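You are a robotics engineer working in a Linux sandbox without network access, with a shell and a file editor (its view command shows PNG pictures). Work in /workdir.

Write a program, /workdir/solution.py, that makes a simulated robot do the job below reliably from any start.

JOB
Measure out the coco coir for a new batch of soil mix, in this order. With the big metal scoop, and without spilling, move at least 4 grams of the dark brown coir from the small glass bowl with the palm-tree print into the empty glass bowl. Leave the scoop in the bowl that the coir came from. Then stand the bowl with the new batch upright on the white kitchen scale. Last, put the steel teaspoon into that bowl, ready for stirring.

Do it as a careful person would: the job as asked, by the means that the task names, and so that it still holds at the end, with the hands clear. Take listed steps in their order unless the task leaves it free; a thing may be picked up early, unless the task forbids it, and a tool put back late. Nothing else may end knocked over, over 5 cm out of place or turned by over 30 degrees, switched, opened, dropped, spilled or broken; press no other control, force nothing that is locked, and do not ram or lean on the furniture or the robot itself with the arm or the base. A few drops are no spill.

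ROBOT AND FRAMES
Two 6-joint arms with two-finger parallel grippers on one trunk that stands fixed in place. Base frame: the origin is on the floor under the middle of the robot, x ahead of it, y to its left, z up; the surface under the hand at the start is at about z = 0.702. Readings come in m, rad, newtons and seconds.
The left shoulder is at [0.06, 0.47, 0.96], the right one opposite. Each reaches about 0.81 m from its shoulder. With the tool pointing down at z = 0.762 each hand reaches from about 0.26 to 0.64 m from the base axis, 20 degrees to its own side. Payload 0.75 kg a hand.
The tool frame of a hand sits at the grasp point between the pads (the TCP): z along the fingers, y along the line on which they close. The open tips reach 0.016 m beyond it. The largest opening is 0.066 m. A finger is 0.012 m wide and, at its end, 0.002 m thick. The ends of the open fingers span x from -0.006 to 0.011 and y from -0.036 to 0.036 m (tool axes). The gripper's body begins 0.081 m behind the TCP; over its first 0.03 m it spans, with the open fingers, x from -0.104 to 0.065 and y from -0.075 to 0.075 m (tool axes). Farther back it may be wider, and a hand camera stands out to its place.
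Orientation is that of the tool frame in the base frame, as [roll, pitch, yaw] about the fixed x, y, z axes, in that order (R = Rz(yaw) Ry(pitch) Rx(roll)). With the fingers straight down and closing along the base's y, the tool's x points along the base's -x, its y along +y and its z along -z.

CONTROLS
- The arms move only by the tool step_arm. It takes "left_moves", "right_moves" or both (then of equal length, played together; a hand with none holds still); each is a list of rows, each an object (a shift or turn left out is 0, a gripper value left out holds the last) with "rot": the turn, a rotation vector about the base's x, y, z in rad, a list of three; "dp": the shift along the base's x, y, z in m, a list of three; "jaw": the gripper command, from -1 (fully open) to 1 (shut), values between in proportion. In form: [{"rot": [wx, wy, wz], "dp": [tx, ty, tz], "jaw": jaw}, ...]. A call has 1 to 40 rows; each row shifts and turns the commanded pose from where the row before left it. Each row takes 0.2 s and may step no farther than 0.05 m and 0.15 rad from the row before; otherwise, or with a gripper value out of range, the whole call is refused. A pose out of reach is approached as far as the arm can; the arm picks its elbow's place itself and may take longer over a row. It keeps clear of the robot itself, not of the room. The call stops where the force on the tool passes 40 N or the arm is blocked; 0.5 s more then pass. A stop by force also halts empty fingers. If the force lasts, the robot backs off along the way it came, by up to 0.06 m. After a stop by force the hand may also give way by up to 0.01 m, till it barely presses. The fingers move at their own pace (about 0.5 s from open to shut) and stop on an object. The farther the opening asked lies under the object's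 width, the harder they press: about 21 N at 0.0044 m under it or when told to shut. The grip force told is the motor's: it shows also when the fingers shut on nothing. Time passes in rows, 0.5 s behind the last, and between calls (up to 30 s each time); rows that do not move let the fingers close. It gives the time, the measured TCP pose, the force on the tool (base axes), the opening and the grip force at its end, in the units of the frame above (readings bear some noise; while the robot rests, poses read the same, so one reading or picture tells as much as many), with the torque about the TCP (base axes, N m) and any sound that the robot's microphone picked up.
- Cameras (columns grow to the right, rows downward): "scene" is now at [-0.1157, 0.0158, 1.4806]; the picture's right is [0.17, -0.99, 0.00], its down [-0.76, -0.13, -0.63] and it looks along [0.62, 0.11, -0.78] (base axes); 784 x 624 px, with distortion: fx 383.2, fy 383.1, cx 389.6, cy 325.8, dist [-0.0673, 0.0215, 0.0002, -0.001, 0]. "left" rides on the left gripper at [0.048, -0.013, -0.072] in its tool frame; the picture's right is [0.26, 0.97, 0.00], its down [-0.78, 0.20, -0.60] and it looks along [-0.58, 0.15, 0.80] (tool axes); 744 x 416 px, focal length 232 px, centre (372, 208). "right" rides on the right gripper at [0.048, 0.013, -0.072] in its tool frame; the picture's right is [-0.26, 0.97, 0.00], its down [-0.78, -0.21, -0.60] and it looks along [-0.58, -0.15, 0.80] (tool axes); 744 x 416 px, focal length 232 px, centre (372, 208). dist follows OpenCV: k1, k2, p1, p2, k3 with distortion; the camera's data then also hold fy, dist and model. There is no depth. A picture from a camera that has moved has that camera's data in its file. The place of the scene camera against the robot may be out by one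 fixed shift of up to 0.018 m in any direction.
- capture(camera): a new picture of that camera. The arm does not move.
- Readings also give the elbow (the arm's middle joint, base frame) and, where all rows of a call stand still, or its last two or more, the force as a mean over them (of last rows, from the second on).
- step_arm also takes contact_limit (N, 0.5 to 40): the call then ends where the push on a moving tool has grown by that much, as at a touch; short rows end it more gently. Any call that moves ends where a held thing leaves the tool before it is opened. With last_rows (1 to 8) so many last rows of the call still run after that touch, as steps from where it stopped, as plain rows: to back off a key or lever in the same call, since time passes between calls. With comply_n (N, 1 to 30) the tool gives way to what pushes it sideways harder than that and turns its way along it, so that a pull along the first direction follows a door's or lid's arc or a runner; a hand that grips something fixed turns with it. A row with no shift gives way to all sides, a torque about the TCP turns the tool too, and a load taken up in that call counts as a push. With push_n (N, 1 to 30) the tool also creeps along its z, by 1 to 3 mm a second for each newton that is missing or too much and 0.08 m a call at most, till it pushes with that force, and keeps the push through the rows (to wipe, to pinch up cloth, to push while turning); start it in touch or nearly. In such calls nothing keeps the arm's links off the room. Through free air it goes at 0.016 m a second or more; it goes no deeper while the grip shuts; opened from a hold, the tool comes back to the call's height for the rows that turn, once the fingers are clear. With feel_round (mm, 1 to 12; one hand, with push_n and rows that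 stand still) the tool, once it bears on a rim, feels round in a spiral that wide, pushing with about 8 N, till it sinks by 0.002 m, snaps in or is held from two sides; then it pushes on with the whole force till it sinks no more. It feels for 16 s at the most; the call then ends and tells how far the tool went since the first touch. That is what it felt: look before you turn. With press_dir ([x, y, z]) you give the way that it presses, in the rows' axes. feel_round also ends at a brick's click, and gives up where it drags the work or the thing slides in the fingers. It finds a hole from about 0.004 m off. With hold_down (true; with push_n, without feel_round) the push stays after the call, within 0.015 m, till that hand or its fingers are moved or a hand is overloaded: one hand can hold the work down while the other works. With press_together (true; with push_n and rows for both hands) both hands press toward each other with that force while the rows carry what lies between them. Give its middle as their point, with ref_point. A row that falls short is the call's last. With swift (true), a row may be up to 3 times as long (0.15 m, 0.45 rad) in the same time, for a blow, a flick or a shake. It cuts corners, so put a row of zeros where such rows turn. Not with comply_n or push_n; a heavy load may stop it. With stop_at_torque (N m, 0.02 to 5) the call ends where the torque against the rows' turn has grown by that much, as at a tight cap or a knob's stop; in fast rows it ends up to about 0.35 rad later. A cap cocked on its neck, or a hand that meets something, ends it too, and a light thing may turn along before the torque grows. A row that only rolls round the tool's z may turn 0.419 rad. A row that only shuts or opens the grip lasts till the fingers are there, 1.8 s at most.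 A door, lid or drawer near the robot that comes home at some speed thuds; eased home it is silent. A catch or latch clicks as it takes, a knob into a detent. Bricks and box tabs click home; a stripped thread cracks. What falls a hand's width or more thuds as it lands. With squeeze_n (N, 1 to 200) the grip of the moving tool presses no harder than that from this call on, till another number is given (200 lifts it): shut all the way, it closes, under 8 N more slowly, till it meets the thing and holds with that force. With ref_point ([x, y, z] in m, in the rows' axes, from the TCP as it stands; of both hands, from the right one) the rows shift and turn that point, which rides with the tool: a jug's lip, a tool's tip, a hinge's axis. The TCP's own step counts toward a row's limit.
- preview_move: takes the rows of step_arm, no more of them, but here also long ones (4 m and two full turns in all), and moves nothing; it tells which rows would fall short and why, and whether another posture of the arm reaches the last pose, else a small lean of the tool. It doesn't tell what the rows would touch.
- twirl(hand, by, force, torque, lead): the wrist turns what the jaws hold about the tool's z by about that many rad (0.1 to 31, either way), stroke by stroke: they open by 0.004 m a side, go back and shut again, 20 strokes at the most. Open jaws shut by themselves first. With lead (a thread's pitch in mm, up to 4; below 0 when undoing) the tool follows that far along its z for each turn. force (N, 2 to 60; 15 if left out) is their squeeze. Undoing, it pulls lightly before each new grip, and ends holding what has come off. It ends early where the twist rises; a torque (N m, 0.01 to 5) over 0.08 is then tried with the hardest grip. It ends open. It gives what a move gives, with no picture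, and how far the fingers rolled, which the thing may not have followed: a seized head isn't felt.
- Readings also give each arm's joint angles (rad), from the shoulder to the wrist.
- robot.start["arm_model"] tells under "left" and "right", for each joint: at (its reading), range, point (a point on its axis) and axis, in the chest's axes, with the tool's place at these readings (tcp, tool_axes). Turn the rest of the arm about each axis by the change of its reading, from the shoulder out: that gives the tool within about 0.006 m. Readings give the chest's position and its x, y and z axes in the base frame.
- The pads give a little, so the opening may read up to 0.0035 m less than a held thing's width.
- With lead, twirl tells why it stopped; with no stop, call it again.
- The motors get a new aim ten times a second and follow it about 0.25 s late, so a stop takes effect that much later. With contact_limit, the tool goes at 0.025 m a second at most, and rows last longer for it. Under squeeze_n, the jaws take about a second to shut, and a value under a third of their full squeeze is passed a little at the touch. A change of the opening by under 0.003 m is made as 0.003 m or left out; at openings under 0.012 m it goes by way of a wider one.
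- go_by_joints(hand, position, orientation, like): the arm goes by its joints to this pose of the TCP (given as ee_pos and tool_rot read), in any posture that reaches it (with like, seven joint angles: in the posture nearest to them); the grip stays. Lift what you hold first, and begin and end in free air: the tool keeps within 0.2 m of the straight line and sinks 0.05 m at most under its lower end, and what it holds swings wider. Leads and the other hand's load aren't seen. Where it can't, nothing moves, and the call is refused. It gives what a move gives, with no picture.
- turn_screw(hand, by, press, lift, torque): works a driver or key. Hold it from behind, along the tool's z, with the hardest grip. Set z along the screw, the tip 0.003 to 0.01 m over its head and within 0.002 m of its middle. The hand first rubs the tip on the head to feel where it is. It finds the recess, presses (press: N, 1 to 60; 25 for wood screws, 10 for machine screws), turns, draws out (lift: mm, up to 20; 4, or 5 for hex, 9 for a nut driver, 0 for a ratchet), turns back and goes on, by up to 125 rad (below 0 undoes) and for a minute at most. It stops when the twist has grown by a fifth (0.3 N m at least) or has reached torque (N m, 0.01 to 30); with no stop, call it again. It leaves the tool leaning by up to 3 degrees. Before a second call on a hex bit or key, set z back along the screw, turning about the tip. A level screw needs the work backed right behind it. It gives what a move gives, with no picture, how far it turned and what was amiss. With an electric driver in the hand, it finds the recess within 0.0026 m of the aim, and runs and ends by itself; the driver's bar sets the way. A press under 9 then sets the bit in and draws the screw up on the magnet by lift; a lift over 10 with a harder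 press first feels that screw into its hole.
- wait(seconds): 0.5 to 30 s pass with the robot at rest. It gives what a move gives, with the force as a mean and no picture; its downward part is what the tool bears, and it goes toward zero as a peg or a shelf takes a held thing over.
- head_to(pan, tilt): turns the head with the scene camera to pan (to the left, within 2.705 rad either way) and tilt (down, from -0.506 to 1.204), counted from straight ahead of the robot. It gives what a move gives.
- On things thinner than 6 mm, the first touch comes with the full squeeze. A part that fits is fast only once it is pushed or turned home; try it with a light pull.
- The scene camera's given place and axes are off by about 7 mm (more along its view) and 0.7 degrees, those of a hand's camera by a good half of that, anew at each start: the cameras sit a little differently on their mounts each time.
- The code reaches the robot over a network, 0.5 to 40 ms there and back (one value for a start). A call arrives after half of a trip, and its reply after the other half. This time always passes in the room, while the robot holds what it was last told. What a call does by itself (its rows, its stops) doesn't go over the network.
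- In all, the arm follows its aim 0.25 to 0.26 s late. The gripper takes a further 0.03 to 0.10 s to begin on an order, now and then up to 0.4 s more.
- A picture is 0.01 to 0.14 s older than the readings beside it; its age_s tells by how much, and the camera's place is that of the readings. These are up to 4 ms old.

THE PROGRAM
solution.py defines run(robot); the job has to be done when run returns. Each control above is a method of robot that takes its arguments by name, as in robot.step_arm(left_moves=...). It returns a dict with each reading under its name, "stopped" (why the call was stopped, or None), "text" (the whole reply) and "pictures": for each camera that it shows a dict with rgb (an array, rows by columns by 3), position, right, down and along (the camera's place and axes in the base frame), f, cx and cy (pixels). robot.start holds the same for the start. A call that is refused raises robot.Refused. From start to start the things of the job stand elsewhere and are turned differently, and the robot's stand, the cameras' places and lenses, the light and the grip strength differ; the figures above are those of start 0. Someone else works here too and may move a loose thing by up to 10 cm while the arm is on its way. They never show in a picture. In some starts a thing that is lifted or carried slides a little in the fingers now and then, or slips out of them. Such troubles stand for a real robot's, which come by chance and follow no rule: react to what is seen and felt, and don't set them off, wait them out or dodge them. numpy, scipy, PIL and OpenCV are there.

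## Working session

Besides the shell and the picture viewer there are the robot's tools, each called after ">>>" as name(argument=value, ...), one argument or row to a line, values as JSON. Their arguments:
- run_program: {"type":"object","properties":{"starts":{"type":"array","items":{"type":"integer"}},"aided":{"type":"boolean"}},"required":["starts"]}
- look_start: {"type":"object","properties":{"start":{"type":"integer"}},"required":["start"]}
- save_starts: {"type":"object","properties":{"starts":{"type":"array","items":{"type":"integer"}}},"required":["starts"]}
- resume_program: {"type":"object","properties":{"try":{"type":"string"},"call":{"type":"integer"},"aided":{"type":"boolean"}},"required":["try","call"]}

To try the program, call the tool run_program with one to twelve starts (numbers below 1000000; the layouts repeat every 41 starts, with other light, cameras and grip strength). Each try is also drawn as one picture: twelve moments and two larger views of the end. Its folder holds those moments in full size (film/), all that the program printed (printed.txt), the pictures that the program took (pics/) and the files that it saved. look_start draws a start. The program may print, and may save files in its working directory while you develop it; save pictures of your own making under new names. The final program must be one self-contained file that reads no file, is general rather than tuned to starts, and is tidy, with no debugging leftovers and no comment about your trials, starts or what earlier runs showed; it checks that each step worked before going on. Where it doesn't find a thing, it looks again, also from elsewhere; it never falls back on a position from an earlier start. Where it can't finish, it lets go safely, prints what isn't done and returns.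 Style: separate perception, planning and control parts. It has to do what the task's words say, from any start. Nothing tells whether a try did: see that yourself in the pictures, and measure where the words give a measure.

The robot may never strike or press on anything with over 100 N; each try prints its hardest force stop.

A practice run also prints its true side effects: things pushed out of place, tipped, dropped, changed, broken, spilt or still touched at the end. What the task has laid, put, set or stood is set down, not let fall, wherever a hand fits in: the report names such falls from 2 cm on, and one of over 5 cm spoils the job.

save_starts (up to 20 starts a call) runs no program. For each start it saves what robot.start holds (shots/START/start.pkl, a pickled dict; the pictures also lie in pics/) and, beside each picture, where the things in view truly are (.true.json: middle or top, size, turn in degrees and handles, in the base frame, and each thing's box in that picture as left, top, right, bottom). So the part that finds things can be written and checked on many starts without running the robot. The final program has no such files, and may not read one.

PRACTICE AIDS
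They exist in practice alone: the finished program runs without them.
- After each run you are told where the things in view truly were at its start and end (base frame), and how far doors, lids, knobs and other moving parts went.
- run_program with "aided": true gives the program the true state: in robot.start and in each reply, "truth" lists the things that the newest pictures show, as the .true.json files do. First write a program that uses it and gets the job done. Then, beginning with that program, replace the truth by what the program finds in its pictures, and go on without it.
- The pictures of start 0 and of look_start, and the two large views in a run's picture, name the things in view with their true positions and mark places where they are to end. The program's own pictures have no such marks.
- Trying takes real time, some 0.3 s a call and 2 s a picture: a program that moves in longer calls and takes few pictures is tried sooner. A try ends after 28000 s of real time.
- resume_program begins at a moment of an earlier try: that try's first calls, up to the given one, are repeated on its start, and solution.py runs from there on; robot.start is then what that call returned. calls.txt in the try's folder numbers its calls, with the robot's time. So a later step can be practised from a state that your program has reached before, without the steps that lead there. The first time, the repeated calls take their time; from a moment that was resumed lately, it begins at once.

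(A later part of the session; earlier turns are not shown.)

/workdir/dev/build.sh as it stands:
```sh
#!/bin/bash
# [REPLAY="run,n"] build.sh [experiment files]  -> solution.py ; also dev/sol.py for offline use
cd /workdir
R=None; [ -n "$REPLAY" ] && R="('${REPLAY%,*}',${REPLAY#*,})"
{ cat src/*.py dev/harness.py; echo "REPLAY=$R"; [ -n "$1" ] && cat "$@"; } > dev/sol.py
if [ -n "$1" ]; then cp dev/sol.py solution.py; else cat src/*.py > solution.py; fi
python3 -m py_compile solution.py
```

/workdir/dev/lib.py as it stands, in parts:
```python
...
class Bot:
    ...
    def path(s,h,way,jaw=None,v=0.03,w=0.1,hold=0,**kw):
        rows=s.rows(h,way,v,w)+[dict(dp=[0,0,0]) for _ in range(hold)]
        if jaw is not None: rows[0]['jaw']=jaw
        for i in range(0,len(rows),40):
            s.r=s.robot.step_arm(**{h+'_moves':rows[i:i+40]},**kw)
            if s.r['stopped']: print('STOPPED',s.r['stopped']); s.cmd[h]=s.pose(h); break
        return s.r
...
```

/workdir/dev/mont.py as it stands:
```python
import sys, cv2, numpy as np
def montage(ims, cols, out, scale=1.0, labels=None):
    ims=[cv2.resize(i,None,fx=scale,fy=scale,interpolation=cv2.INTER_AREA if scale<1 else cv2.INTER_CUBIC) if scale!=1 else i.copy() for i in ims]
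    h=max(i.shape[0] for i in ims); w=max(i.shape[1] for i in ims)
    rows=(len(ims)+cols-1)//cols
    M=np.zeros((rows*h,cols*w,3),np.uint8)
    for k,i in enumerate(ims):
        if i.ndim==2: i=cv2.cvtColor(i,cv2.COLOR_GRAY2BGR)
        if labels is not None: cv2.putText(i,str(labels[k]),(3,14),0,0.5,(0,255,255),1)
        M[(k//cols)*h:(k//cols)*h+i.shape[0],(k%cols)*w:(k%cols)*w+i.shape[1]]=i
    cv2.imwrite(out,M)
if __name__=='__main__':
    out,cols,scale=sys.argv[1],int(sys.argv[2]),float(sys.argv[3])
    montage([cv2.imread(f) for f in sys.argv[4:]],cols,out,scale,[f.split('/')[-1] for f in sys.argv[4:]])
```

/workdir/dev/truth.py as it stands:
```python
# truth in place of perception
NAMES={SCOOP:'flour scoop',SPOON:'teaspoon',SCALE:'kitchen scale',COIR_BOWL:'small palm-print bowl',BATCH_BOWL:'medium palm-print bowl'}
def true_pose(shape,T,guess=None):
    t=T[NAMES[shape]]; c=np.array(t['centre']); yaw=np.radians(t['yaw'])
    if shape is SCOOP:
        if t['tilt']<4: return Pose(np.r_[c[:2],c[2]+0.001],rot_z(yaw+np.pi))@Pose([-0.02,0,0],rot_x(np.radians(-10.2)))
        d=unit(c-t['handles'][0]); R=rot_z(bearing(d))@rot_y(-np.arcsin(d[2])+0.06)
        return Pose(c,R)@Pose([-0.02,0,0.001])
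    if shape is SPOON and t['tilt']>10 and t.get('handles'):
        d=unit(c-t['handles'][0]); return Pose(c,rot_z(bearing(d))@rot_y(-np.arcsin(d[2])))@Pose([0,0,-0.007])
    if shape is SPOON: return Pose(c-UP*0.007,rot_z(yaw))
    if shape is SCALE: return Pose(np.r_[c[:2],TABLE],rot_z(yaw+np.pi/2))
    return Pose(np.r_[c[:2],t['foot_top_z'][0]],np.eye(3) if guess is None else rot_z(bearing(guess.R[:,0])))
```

View /workdir/view/a.png

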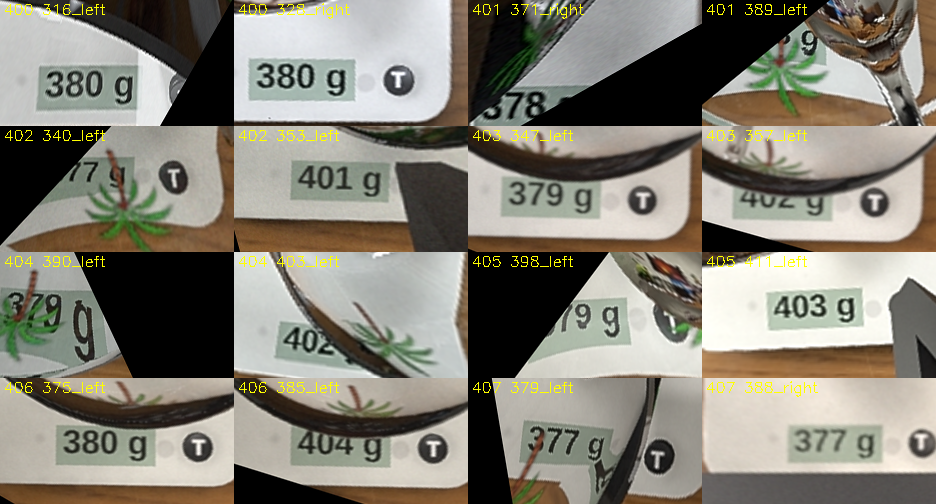

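View /workdir/runs/039_start406/film.png

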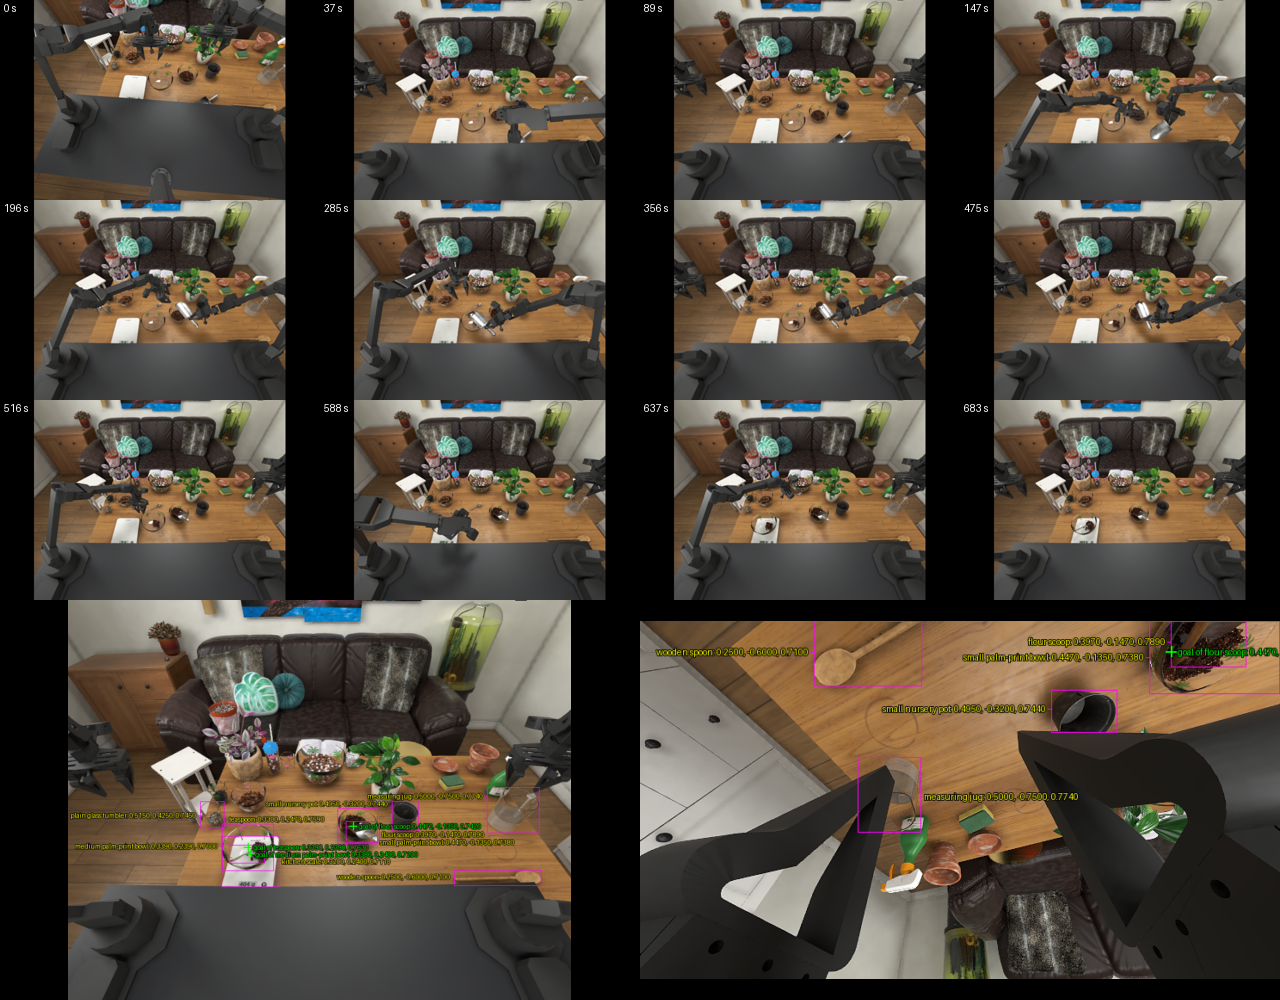

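>>> run_program(
  starts=[408,409,410,411,412,413,414,415],
)

```text
start 408: the program ran to its end; ended at 643 s after 325 calls; force stops 0; side effects: none; picture: runs/040_start408/film.png
truly, at the start (base frame, m): flour scoop middle [0.261, -0.193, 0.723], turned -180.0 degrees; small palm-print bowl middle [0.46, -0.17, 0.738], turned -90.0 degrees; medium palm-print bowl middle [0.37, 0.0, 0.742], turned -90.0 degrees; kitchen scale pan top [0.338, 0.19, 0.72], turned -90.0 degrees; teaspoon middle [0.568, 0.065, 0.709], turned -133.0 degrees; kitchen scale tare button middle [0.234, 0.135, 0.721], slid to -0.0 (shut 0.0, open 0.002); kitchen scale middle [0.32, 0.19, 0.711], turned -90.0 degrees; small flamingo bowl middle [0.61, 0.245, 0.738], turned -35.0 degrees; plain glass tumbler middle [0.515, 0.375, 0.745], turned -20.0 degrees
truly, at the end (base frame, m): flour scoop middle [0.426, -0.202, 0.788], turned -132.0 degrees; small palm-print bowl middle [0.462, -0.167, 0.738], turned -91.0 degrees; medium palm-print bowl middle [0.34, 0.188, 0.76], turned -92.0 degrees; kitchen scale pan top [0.338, 0.19, 0.72], turned -90.0 degrees; teaspoon middle [0.33, 0.198, 0.759], turned -47.0 degrees; small nursery pot middle [0.495, -0.37, 0.744], turned -90.0 degrees; wooden spoon middle [0.25, -0.65, 0.71], turned -90.0 degrees; plain glass tumbler middle [0.515, 0.375, 0.745], turned -20.0 degrees
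truly, parts that move: kitchen scale tare button slides from 0 (shut) to 2 (open) mm: -0 at the start, -0 to -0 on the way, -0 at the end

start 409: the program ran to its end; ended at 744 s after 395 calls; force stops 0; side effects: none; picture: runs/040_start409/film.png
truly, at the start (base frame, m): flour scoop middle [0.232, -0.257, 0.723], turned -122.0 degrees; small palm-print bowl middle [0.41, -0.17, 0.738], turned -90.0 degrees; medium palm-print bowl middle [0.32, 0.0, 0.742], turned -90.0 degrees; kitchen scale pan top [0.288, 0.19, 0.72], turned -90.0 degrees; teaspoon middle [0.54, 0.096, 0.709], turned 178.0 degrees; small nursery pot middle [0.445, -0.37, 0.744], turned -90.0 degrees; potted climbing plant middle [0.64, -0.32, 0.815], turned -90.0 degrees; kitchen scale middle [0.27, 0.19, 0.711], turned -90.0 degrees
truly, at the end (base frame, m): flour scoop middle [0.394, -0.22, 0.791], turned -105.0 degrees; small palm-print bowl middle [0.41, -0.169, 0.738], turned -90.0 degrees; medium palm-print bowl middle [0.286, 0.189, 0.76], turned -88.0 degrees; kitchen scale pan top [0.288, 0.19, 0.72], turned -90.0 degrees; teaspoon middle [0.272, 0.187, 0.759], turned -1.0 degrees; small nursery pot middle [0.445, -0.37, 0.744], turned -90.0 degrees; plain glass tumbler middle [0.465, 0.375, 0.745], turned -20.0 degrees; wooden spoon middle [0.2, -0.65, 0.71], turned -90.0 degrees; measuring jug middle [0.45, -0.8, 0.774], turned -70.0 degrees; palm-print tumbler middle [0.59, 0.385, 0.745], turned 0.0 degrees
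truly, parts that move: kitchen scale tare button slides from 0 (shut) to 2 (open) mm: -0 at the start, -0 to -0 on the way, -0 at the end

start 410: the program ran to its end; ended at 633 s after 323 calls; force stops 0; side effects: none; picture: runs/040_start410/film.png
truly, at the start (base frame, m): flour scoop middle [0.262, -0.164, 0.723], turned 142.0 degrees; small palm-print bowl middle [0.46, -0.07, 0.738], turned -90.0 degrees; medium palm-print bowl middle [0.37, 0.1, 0.742], turned -90.0 degrees; kitchen scale pan top [0.338, 0.29, 0.72], turned -90.0 degrees; teaspoon middle [0.554, 0.096, 0.709], turned 19.0 degrees; small nursery pot middle [0.495, -0.27, 0.744], turned -90.0 degrees; kitchen scale tare button middle [0.234, 0.235, 0.721], slid to -0.0 (shut 0.0, open 0.002); kitchen scale middle [0.32, 0.29, 0.711], turned -90.0 degrees; potted climbing plant middle [0.69, -0.22, 0.815], turned -90.0 degrees
truly, at the end (base frame, m): flour scoop middle [0.418, -0.05, 0.787], turned 154.0 degrees; small palm-print bowl middle [0.461, -0.071, 0.738], turned -90.0 degrees; medium palm-print bowl middle [0.336, 0.29, 0.76], turned -93.0 degrees; kitchen scale pan top [0.338, 0.29, 0.72], turned -90.0 degrees; teaspoon middle [0.325, 0.312, 0.768], turned -69.0 degrees; wooden spoon middle [0.25, -0.55, 0.71], turned -90.0 degrees; plain glass tumbler middle [0.515, 0.475, 0.745], turned -20.0 degrees; measuring jug middle [0.5, -0.7, 0.774], turned -70.0 degrees; kitchen scale middle [0.32, 0.29, 0.711], turned -90.0 degrees; small nursery pot middle [0.495, -0.27, 0.744], turned -90.0 degrees; kitchen scale tare button middle [0.234, 0.235, 0.721], slid to -0.0 (shut 0.0, open 0.002)
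truly, parts that move: kitchen scale tare button slides from 0 (shut) to 2 (open) mm: -0 at the start, -0 to -0 on the way, -0 at the end

start 411: the program ran to its end; ended at 717 s after 370 calls; force stops 0; side effects: none; picture: runs/040_start411/film.png
truly, at the start (base frame, m): flour scoop middle [0.323, -0.315, 0.723], turned -129.0 degrees; small palm-print bowl middle [0.51, -0.22, 0.738], turned -90.0 degrees; medium palm-print bowl middle [0.42, -0.05, 0.742], turned -90.0 degrees; kitchen scale pan top [0.388, 0.14, 0.72], turned -90.0 degrees; teaspoon middle [0.554, -0.057, 0.709], turned 84.0 degrees; kitchen scale tare button middle [0.284, 0.085, 0.721], slid to -0.0 (shut 0.0, open 0.002); kitchen scale middle [0.37, 0.14, 0.711], turned -90.0 degrees; small nursery pot middle [0.545, -0.42, 0.744], turned -90.0 degrees; small flamingo bowl middle [0.66, 0.195, 0.738], turned -35.0 degrees; plain glass tumbler middle [0.565, 0.325, 0.745], turned -20.0 degrees; potted climbing plant middle [0.74, -0.37, 0.815], turned -90.0 degrees
truly, at the end (base frame, m): flour scoop middle [0.474, -0.256, 0.789], turned -134.0 degrees; small palm-print bowl middle [0.51, -0.22, 0.738], turned -90.0 degrees; medium palm-print bowl middle [0.387, 0.139, 0.76], turned -105.0 degrees; kitchen scale pan top [0.388, 0.14, 0.72], turned -90.0 degrees; teaspoon middle [0.36, 0.164, 0.772], turned -34.0 degrees; small nursery pot middle [0.545, -0.42, 0.744], turned -90.0 degrees; wooden spoon middle [0.3, -0.7, 0.71], turned -90.0 degrees; plain glass tumbler middle [0.565, 0.325, 0.745], turned -20.0 degrees
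truly, parts that move: kitchen scale tare button slides from 0 (shut) to 2 (open) mm: -0 at the start, -0 to -0 on the way, -0 at the end; right table drawer slides from 0 (shut) to 300 (open) mm: 0 at the start, 0 to 0 on the way, 0 at the end

start 412: the program ran to its end; ended at 707 s after 359 calls; force stops 0; side effects: none; picture: runs/040_start412/film.png
truly, at the start (base frame, m): flour scoop middle [0.274, -0.307, 0.723], turned -84.0 degrees; small palm-print bowl middle [0.477, -0.197, 0.738], turned 114.0 degrees; medium palm-print bowl middle [0.391, -0.001, 0.742], turned 178.0 degrees; kitchen scale pan top [0.388, 0.19, 0.72], turned -90.0 degrees; teaspoon middle [0.53, 0.1, 0.709], turned -90.0 degrees; small nursery pot middle [0.545, -0.37, 0.744], turned -90.0 degrees; kitchen scale tare button middle [0.284, 0.135, 0.721], slid to -0.0 (shut 0.0, open 0.002); potted climbing plant middle [0.74, -0.32, 0.815], turned -90.0 degrees; kitchen scale middle [0.37, 0.19, 0.711], turned -90.0 degrees
truly, at the end (base frame, m): flour scoop middle [0.438, -0.234, 0.79], turned -133.0 degrees; small palm-print bowl middle [0.477, -0.197, 0.738], turned 114.0 degrees; medium palm-print bowl middle [0.386, 0.19, 0.76], turned 177.0 degrees; kitchen scale pan top [0.388, 0.19, 0.72], turned -90.0 degrees; teaspoon middle [0.389, 0.218, 0.769], turned -81.0 degrees; wooden spoon middle [0.3, -0.65, 0.71], turned -90.0 degrees; small nursery pot middle [0.545, -0.37, 0.744], turned -90.0 degrees; plain glass tumbler middle [0.565, 0.375, 0.745], turned -20.0 degrees
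truly, parts that move: kitchen scale tare button slides from 0 (shut) to 2 (open) mm: -0 at the start, -0 to -0 on the way, -0 at the end; right table drawer slides from 0 (shut) to 300 (open) mm: 0 at the start, 0 to 0 on the way, 0 at the end

start 413: the program ran to its end; ended at 640 s after 328 calls; force stops 0; side effects: none; picture: runs/040_start413/film.png
truly, at the start (base frame, m): flour scoop middle [0.33, -0.227, 0.723], turned -124.0 degrees; small palm-print bowl middle [0.51, -0.12, 0.738], turned -90.0 degrees; medium palm-print bowl middle [0.42, 0.05, 0.742], turned -90.0 degrees; kitchen scale pan top [0.388, 0.24, 0.72], turned -90.0 degrees; teaspoon middle [0.606, 0.088, 0.709], turned 127.0 degrees; kitchen scale tare button middle [0.284, 0.185, 0.721], slid to -0.0 (shut 0.0, open 0.002); kitchen scale middle [0.37, 0.24, 0.711], turned -90.0 degrees; small nursery pot middle [0.545, -0.32, 0.744], turned -90.0 degrees
truly, at the end (base frame, m): flour scoop middle [0.459, -0.104, 0.791], turned 168.0 degrees; small palm-print bowl middle [0.51, -0.12, 0.738], turned -90.0 degrees; medium palm-print bowl middle [0.389, 0.238, 0.76], turned -93.0 degrees; kitchen scale pan top [0.388, 0.24, 0.72], turned -90.0 degrees; teaspoon middle [0.39, 0.269, 0.769], turned -95.0 degrees; wooden spoon middle [0.3, -0.6, 0.71], turned -90.0 degrees; plain glass tumbler middle [0.565, 0.425, 0.745], turned -20.0 degrees; small nursery pot middle [0.545, -0.32, 0.744], turned -90.0 degrees; measuring jug middle [0.55, -0.75, 0.774], turned -70.0 degrees; kitchen scale middle [0.37, 0.24, 0.711], turned -90.0 degrees
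truly, parts that move: kitchen scale tare button slides from 0 (shut) to 2 (open) mm: -0 at the start, -0 to -0 on the way, -0 at the end

start 414: the program ran to its end; ended at 537 s after 281 calls; force stops 0; side effects: none; picture: runs/040_start414/film.png
truly, at the start (base frame, m): flour scoop middle [0.263, -0.176, 0.723], turned 87.0 degrees; small palm-print bowl middle [0.46, -0.152, 0.738], turned 120.0 degrees; medium palm-print bowl middle [0.381, 0.055, 0.742], turned -2.0 degrees; kitchen scale pan top [0.388, 0.24, 0.72], turned -90.0 degrees; teaspoon middle [0.588, 0.11, 0.709], turned -135.0 degrees; kitchen scale middle [0.37, 0.24, 0.711], turned -90.0 degrees; kitchen scale tare button middle [0.284, 0.185, 0.721], slid to -0.0 (shut 0.0, open 0.002); small nursery pot middle [0.545, -0.32, 0.744], turned -90.0 degrees; plain glass tumbler middle [0.565, 0.425, 0.745], turned -20.0 degrees; small flamingo bowl middle [0.66, 0.295, 0.738], turned -35.0 degrees
truly, at the end (base frame, m): flour scoop middle [0.462, -0.203, 0.79], turned -90.0 degrees; small palm-print bowl middle [0.46, -0.152, 0.738], turned 120.0 degrees; medium palm-print bowl middle [0.391, 0.239, 0.76], turned -2.0 degrees; kitchen scale pan top [0.388, 0.24, 0.72], turned -90.0 degrees; teaspoon middle [0.376, 0.237, 0.759], turned -16.0 degrees; wooden spoon middle [0.3, -0.6, 0.71], turned -90.0 degrees; plain glass tumbler middle [0.565, 0.425, 0.745], turned -20.0 degrees; measuring jug middle [0.55, -0.75, 0.774], turned -70.0 degrees; small nursery pot middle [0.545, -0.32, 0.744], turned -90.0 degrees
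truly, parts that move: kitchen scale tare button slides from 0 (shut) to 2 (open) mm: -0 at the start, -0 to -0 on the way, -0 at the end

start 415: the program ran to its end; ended at 908 s after 463 calls; force stops 0; side effects: none; picture: runs/040_start415/film.png
truly, at the start (base frame, m): flour scoop middle [0.235, -0.21, 0.723], turned -124.0 degrees; small palm-print bowl middle [0.46, -0.17, 0.738], turned -90.0 degrees; medium palm-print bowl middle [0.37, 0.0, 0.742], turned -90.0 degrees; kitchen scale pan top [0.338, 0.19, 0.72], turned -90.0 degrees; teaspoon middle [0.578, 0.045, 0.709], turned 21.0 degrees; small nursery pot middle [0.495, -0.37, 0.744], turned -90.0 degrees; kitchen scale tare button middle [0.234, 0.135, 0.721], slid to -0.0 (shut 0.0, open 0.002); kitchen scale middle [0.32, 0.19, 0.711], turned -90.0 degrees; potted climbing plant middle [0.69, -0.32, 0.815], turned -90.0 degrees
truly, at the end (base frame, m): flour scoop middle [0.426, -0.215, 0.788], turned -122.0 degrees; small palm-print bowl middle [0.458, -0.174, 0.738], turned -98.0 degrees; medium palm-print bowl middle [0.337, 0.191, 0.76], turned -93.0 degrees; kitchen scale pan top [0.338, 0.19, 0.72], turned -90.0 degrees; teaspoon middle [0.323, 0.217, 0.77], turned -51.0 degrees; small nursery pot middle [0.495, -0.37, 0.744], turned -90.0 degrees; plain glass tumbler middle [0.515, 0.375, 0.745], turned -20.0 degrees; wooden spoon middle [0.25, -0.65, 0.71], turned -90.0 degrees; measuring jug middle [0.5, -0.8, 0.774], turned -70.0 degrees
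truly, parts that move: kitchen scale tare button slides from 0 (shut) to 2 (open) mm: -0 at the start, -0 to -0 on the way, -0 at the end
```

```bash
cd /workdir; python3 dev/disp3.py 040 408:.338,.19 409:.288,.19 410:.338,.29 411:.388,.14 412:.388,.19 413:.388,.24 414:.388,.24 415:.338,.19; for d in runs/040_*; do echo $d "[$(cat $d/printed.txt)]"; cmp $d/solution.py solution.py; done; cut -d' ' -f4- runs/040_start415/calls.txt | sort | uniq -c; sed -n 60,75p runs/040_start415/calls.txt
```

```text
runs/040_start408 []
runs/040_start409 []
runs/040_start410 []
runs/040_start411 []
runs/040_start412 []
runs/040_start413 []
runs/040_start414 []
runs/040_start415 []
    143 capture
      1 head_to
    197 step_arm
    122 wait
60 119.7 s capture
61 119.8 s capture
62 127.5 s step_arm
63 133.2 s step_arm
64 134.2 s wait
65 134.2 s capture
66 134.2 s capture
67 135.8 s step_arm
68 136.8 s wait
69 138.2 s step_arm
70 139.3 s step_arm
71 144.1 s step_arm
72 145.1 s wait
73 146.0 s step_arm
74 147.1 s step_arm
75 148.6 s step_arm
```

View /workdir/view/a.png

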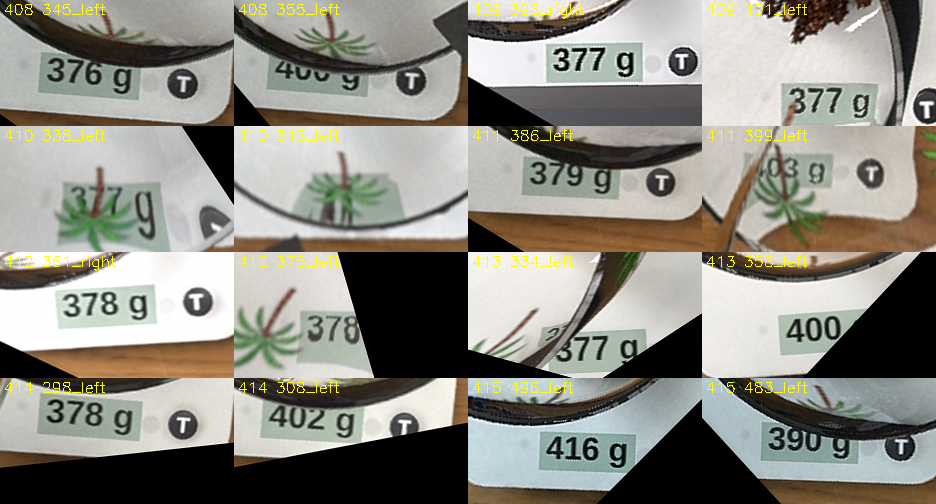

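View /workdir/runs/040_start415/film.png

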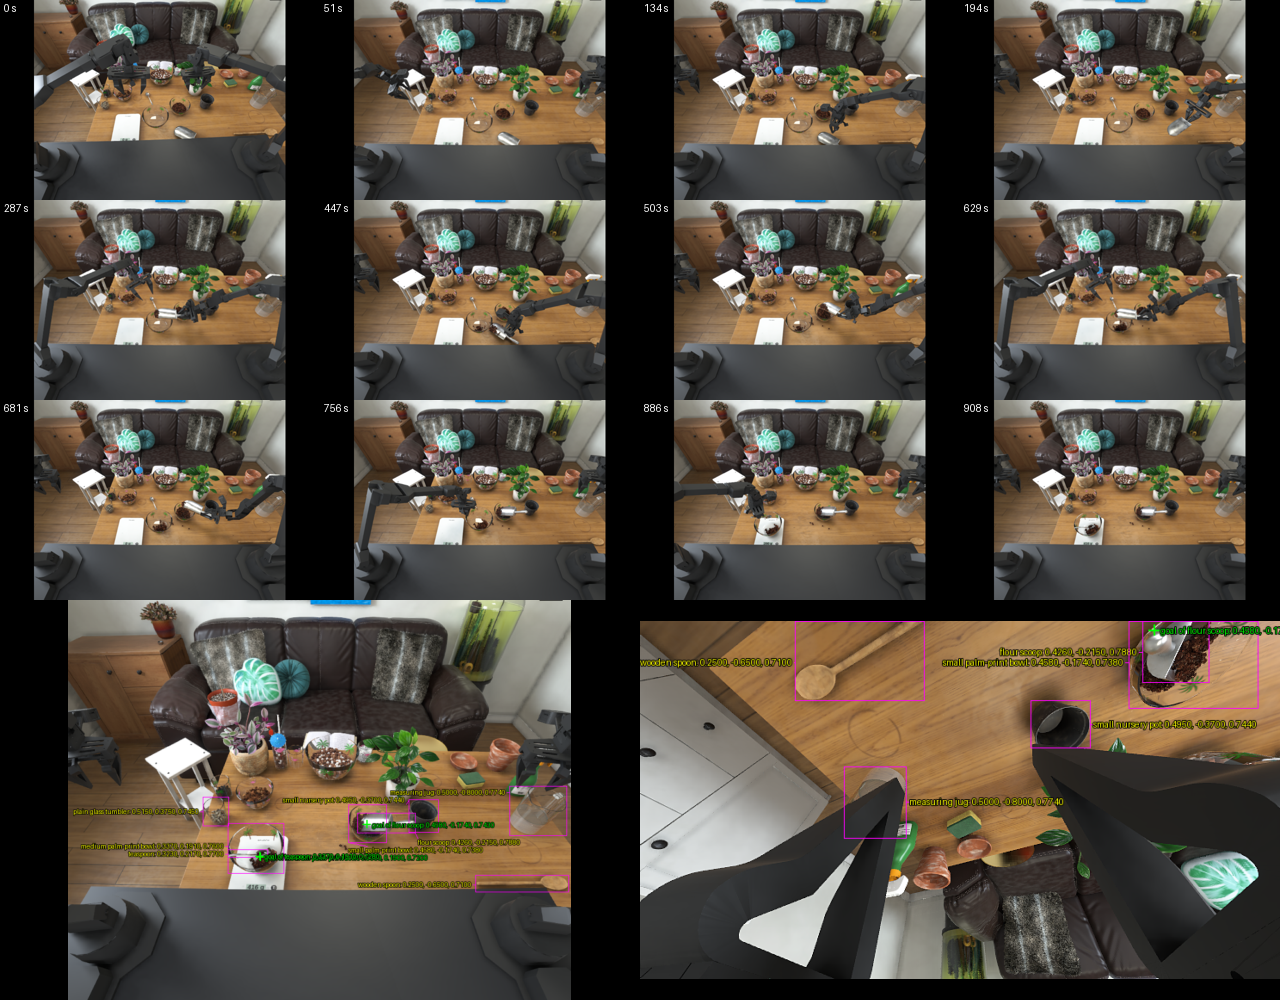

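```bash
cd /workdir; d=runs/040_start415; ls $d/pics | grep scene.png | tr '\n' ' '; python3 - <<'E'
import sys,glob,cv2; sys.path.insert(0,'/workdir/dev')
from mont import montage
fs=sorted(glob.glob('/workdir/runs/040_start415/pics/*scene.png'))[7:27]
montage([cv2.imread(f)[290:460,290:560] for f in fs],5,'/workdir/view/a.png',1.0,[f.split('/')[-1] for f in fs])
E
```

```text
000_scene.png 067_scene.png 076_scene.png 083_scene.png 102_scene.png 108_scene.png 127_scene.png 139_scene.png 156_scene.png 168_scene.png 180_scene.png 197_scene.png 202_scene.png 212_scene.png 224_scene.png 240_scene.png 252_scene.png 257_scene.png 275_scene.png 287_scene.png 298_scene.png 314_scene.png 325_scene.png 336_scene.png 353_scene.png 358_scene.png 368_scene.png 379_scene.png 392_scene.png 399_scene.png 405_scene.png 421_scene.png 432_scene.png 445_scene.png 452_scene.png 457_scene.png 473_scene.png 484_scene.png 497_scene.png 
```

View /workdir/view/a.png

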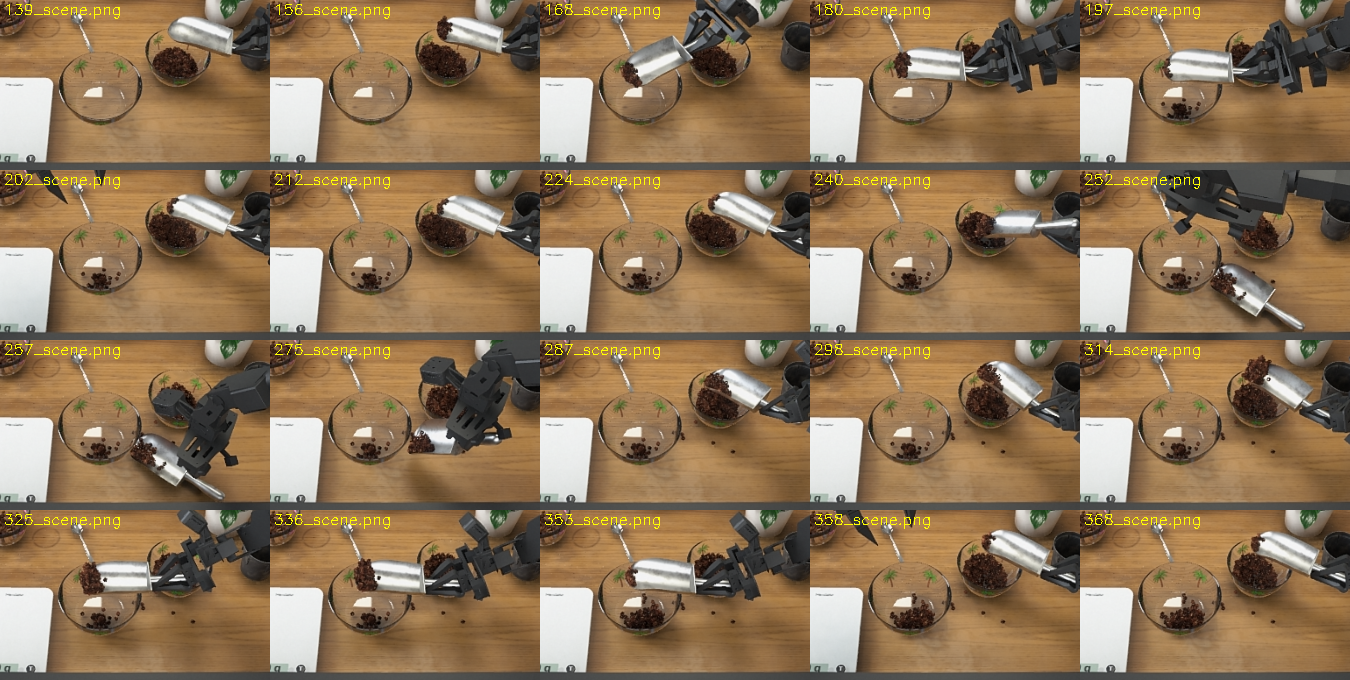

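```bash
cd /workdir; d=runs/040_start415; ls $d/pics | grep png | awk -F_ '$1>=215 && $1<=260' | tr '\n' ' '; echo; sed -n 196,240p $d/calls.txt | tr '\n' ';'; python3 - <<'E'
import sys,glob,cv2; sys.path.insert(0,'/workdir/dev')
from mont import montage
fs=[f for f in sorted(glob.glob('/workdir/runs/040_start415/pics/*.png')) if 215<=int(f.split('/')[-1][:3])<=252 and 'scene' not in f]
montage([cv2.imread(f) for f in fs],3,'/workdir/view/a.png',0.62,[f.split('/')[-1] for f in fs])
E
```

```text
216_left.png 219_left.png 223_right.png 224_scene.png 233_left.png 236_left.png 239_right.png 240_scene.png 248_right.png 251_right.png 252_scene.png 256_right.png 257_scene.png 
196 374.2 s step_arm;197 375.2 s wait;198 380.3 s step_arm;199 388.8 s step_arm;200 391.1 s step_arm;201 396.3 s step_arm;202 397.3 s wait;203 397.3 s capture;204 399.8 s step_arm;205 400.8 s wait;206 400.8 s capture;207 404.5 s step_arm;208 405.6 s wait;209 405.6 s capture;210 405.6 s capture;211 414.9 s step_arm;212 417.4 s step_arm;213 418.5 s step_arm;214 427.9 s step_arm;215 429.0 s step_arm;216 430.0 s wait;217 430.0 s capture;218 432.5 s step_arm;219 433.5 s wait;220 433.5 s capture;221 433.5 s capture;222 440.8 s step_arm;223 445.7 s step_arm;224 446.7 s wait;225 446.7 s capture;226 446.8 s capture;227 448.3 s step_arm;228 449.3 s wait;229 450.7 s step_arm;230 451.8 s step_arm;231 452.8 s step_arm;232 453.9 s step_arm;233 457.0 s step_arm;234 461.6 s step_arm;235 462.6 s wait;236 462.6 s capture;237 470.7 s step_arm;238 471.7 s wait;239 471.7 s capture;240 476.2 s step_arm;
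```

View /workdir/view/a.png

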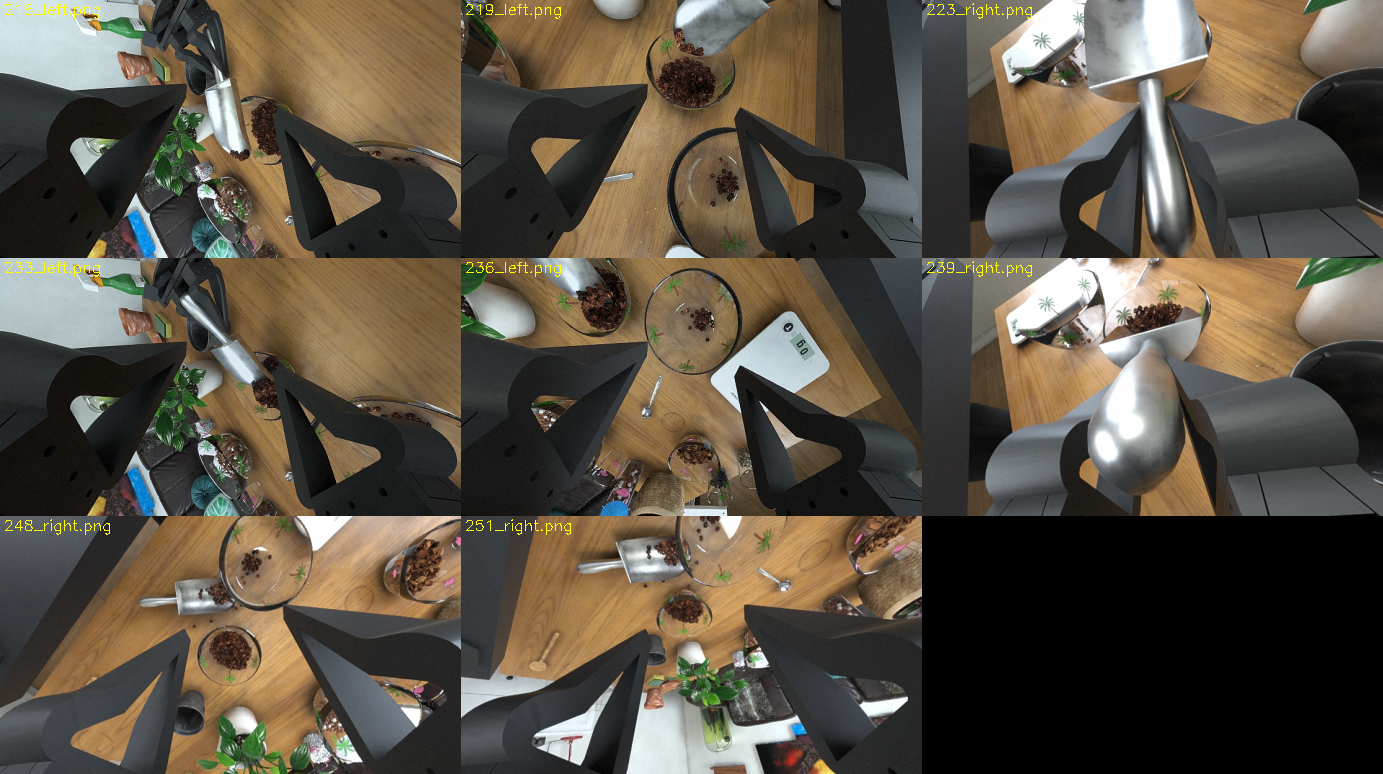

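```bash
cd /workdir; cp solution.py dev/final_039_040.py; dev/build.sh dev/truth.py dev/trace.py; cat dev/harness.py | head -70
```

```text
# ---------------- dev harness ----------------
import pickle as _pk, time as _time, os as _os, sys as _sys, traceback as _tb
np.set_printoptions(suppress=True,precision=3,linewidth=200)
_F=open('out.txt','w') if __name__!='sol' else _sys.stdout
def P(*a): print(*a,file=_F,flush=True)
class EndOfLog(BaseException): pass
def _pack(r):
    r=dict(r)
    if r.get('pictures'): r['pictures']={k:dict(p,rgb=cv2.imencode('.png',p['rgb'],[16,1])[1]) for k,p in r['pictures'].items()}
    return r
def _unpack(r):
    r=dict(r)
    if r.get('pictures'): r['pictures']={k:dict(p,rgb=cv2.imdecode(p['rgb'],1)) for k,p in r['pictures'].items()}
    return r
def _flat(x):
    if isinstance(x,dict): return [v for k in sorted(x) for v in _flat(x[k])]
    if isinstance(x,(list,tuple,np.ndarray)): return [v for e in x for v in _flat(e)]
    return [float(x)] if isinstance(x,(int,float)) else [hash(x)%7]
class Spy:
    """Logs calls; with replay=(run,n) answers the first n calls from that run's log."""
    def __init__(s,robot,replay=None):
        s._r=robot; s.calls=[]; s.truth={}; s.n=0; s.queue=[]; s.warned=False
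        s.Refused=robot.Refused if robot else type('Refused',(Exception,),{})
        if replay:
            D=_pk.load(open(f'/workdir/runs/{replay[0]}/log.pkl','rb')); s.start=_unpack(D['start']); s.queue=D['calls'][:replay[1]]
        else: s.start=robot.start
        s._take(s.start)
    def _take(s,r):
        for t in r.get('truth') or []: s.truth[t['name']]=t
    def __getattr__(s,name):
        def g(**kw):
            if s.queue:
                n0,kw0,p=s.queue.pop(0)
                if n0!=name: raise EndOfLog(f'diverged at {s.n+1}: {n0} vs {name}')
                a,b=_flat(kw0),_flat(kw)
                if not s.warned and (len(a)!=len(b) or np.abs(np.array(a)-b).max()>2e-4): P('replay: other arguments at call',s.n+1); s.warned=True
                r=_unpack(p)
            elif s._r is None: raise EndOfLog('end of log')
            else:
                r=getattr(s._r,name)(**kw); p=_pack(r)
            s._take(r); s.n+=1; s.calls.append((name,kw,p))
            if r.get('stopped'): P('STOPPED',s.n,r['stopped'])
            return r
        return g
VIEWS=[]
_look=Rig.look
def _spy_look(self,name,*a,**k):
    v=_look(self,name,*a,**k); v.n=self.robot.n; v.free0=np.packbits(v.free>0.5); v.truth=dict(self.robot.truth); v.tools={s:(a.pose(),a.opening()) for s,a in self.arms.items()}; VIEWS.append(v)
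    if len(VIEWS)>26: VIEWS[-27].rgb=VIEWS[-27].free=None
    return v
Rig.look=_spy_look
def dump(robot,fits=()):
    def pack(v):
        d={k:x for k,x in v.__dict__.items() if k not in('cache','pose','mount','tools','rgb')}
        d['pose']=(v.pose.p,v.pose.R); d['mount']=(v.mount.p,v.mount.R); d['tools']={s:(t.p,t.R,o) for s,(t,o) in v.tools.items()}
        d['free']=v.free0; d.pop('free0'); return d
    _pk.dump(dict(views=[pack(v) for v in VIEWS],calls=robot.calls,fits=fits,start=_pack(robot.start)),open('log.pkl','wb'))
def load(run):
    D=_pk.load(open(f'/workdir/runs/{run}/log.pkl','rb')); out=[]
    for d in D['views']:
        v=View.__new__(View); v.__dict__.update(d); v.pose=Pose(*d['pose']); v.mount=Pose(*d['mount']); v.cache={}
        v.rgb=cv2.imdecode(d['rgb'] if 'rgb' in d else D['calls'][d['n']-1][2]['pictures'][d['name']]['rgb'],1)
        v.free=np.unpackbits(d['free'])[:v.rgb[...,0].size].reshape(v.rgb.shape[:2]).astype(np.float32)
        v.tools={s:(Pose(t[0],t[1]),t[2]) for s,t in d['tools'].items()}; out.append(v)
    return out,D
```

>>> run_program(
  starts=[415,408],
  aided=true,
)

```text
start 415: the program ran to its end; ended at 767 s after 392 calls; force stops 0; side effects: none; picture: runs/041_start415/film.png
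truly, at the start (base frame, m): flour scoop middle [0.235, -0.21, 0.723], turned -124.0 degrees; small palm-print bowl middle [0.46, -0.17, 0.738], turned -90.0 degrees; medium palm-print bowl middle [0.37, 0.0, 0.742], turned -90.0 degrees; kitchen scale pan top [0.338, 0.19, 0.72], turned -90.0 degrees; teaspoon middle [0.578, 0.045, 0.709], turned 21.0 degrees; small nursery pot middle [0.495, -0.37, 0.744], turned -90.0 degrees; kitchen scale tare button middle [0.234, 0.135, 0.721], slid to -0.0 (shut 0.0, open 0.002); kitchen scale middle [0.32, 0.19, 0.711], turned -90.0 degrees; potted climbing plant middle [0.69, -0.32, 0.815], turned -90.0 degrees
truly, at the end (base frame, m): flour scoop middle [0.447, -0.213, 0.788], turned -103.0 degrees; small palm-print bowl middle [0.461, -0.166, 0.738], turned -91.0 degrees; medium palm-print bowl middle [0.338, 0.189, 0.76], turned -92.0 degrees; kitchen scale pan top [0.338, 0.19, 0.72], turned -90.0 degrees; teaspoon middle [0.331, 0.201, 0.76], turned -70.0 degrees; small nursery pot middle [0.495, -0.37, 0.744], turned -90.0 degrees; plain glass tumbler middle [0.515, 0.375, 0.745], turned -20.0 degrees; wooden spoon middle [0.25, -0.65, 0.71], turned -90.0 degrees; measuring jug middle [0.5, -0.8, 0.774], turned -70.0 degrees
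truly, parts that move: kitchen scale tare button slides from 0 (shut) to 2 (open) mm: -0 at the start, -0 to -0 on the way, -0 at the end
g=4.0 g=10.0 T: 333 the teaspoon isn't where it was

start 408: the program ran to its end; ended at 624 s after 322 calls; force stops 0; side effects: none; picture: runs/041_start408/film.png
truly, at the start (base frame, m): flour scoop middle [0.261, -0.193, 0.723], turned -180.0 degrees; small palm-print bowl middle [0.46, -0.17, 0.738], turned -90.0 degrees; medium palm-print bowl middle [0.37, 0.0, 0.742], turned -90.0 degrees; kitchen scale pan top [0.338, 0.19, 0.72], turned -90.0 degrees; teaspoon middle [0.568, 0.065, 0.709], turned -133.0 degrees; kitchen scale tare button middle [0.234, 0.135, 0.721], slid to -0.0 (shut 0.0, open 0.002); kitchen scale middle [0.32, 0.19, 0.711], turned -90.0 degrees; small flamingo bowl middle [0.61, 0.245, 0.738], turned -35.0 degrees; plain glass tumbler middle [0.515, 0.375, 0.745], turned -20.0 degrees
truly, at the end (base frame, m): flour scoop middle [0.444, -0.215, 0.789], turned -104.0 degrees; small palm-print bowl middle [0.46, -0.167, 0.738], turned -90.0 degrees; medium palm-print bowl middle [0.34, 0.19, 0.76], turned -94.0 degrees; kitchen scale pan top [0.338, 0.19, 0.72], turned -90.0 degrees; teaspoon middle [0.327, 0.195, 0.76], turned -29.0 degrees; small nursery pot middle [0.495, -0.37, 0.744], turned -90.0 degrees; wooden spoon middle [0.25, -0.65, 0.71], turned -90.0 degrees; plain glass tumbler middle [0.515, 0.375, 0.745], turned -20.0 degrees
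truly, parts that move: kitchen scale tare button slides from 0 (shut) to 2 (open) mm: -0 at the start, -0 to -0 on the way, -0 at the end
T: 88 the scoop isn't where it was
g=7.6
```

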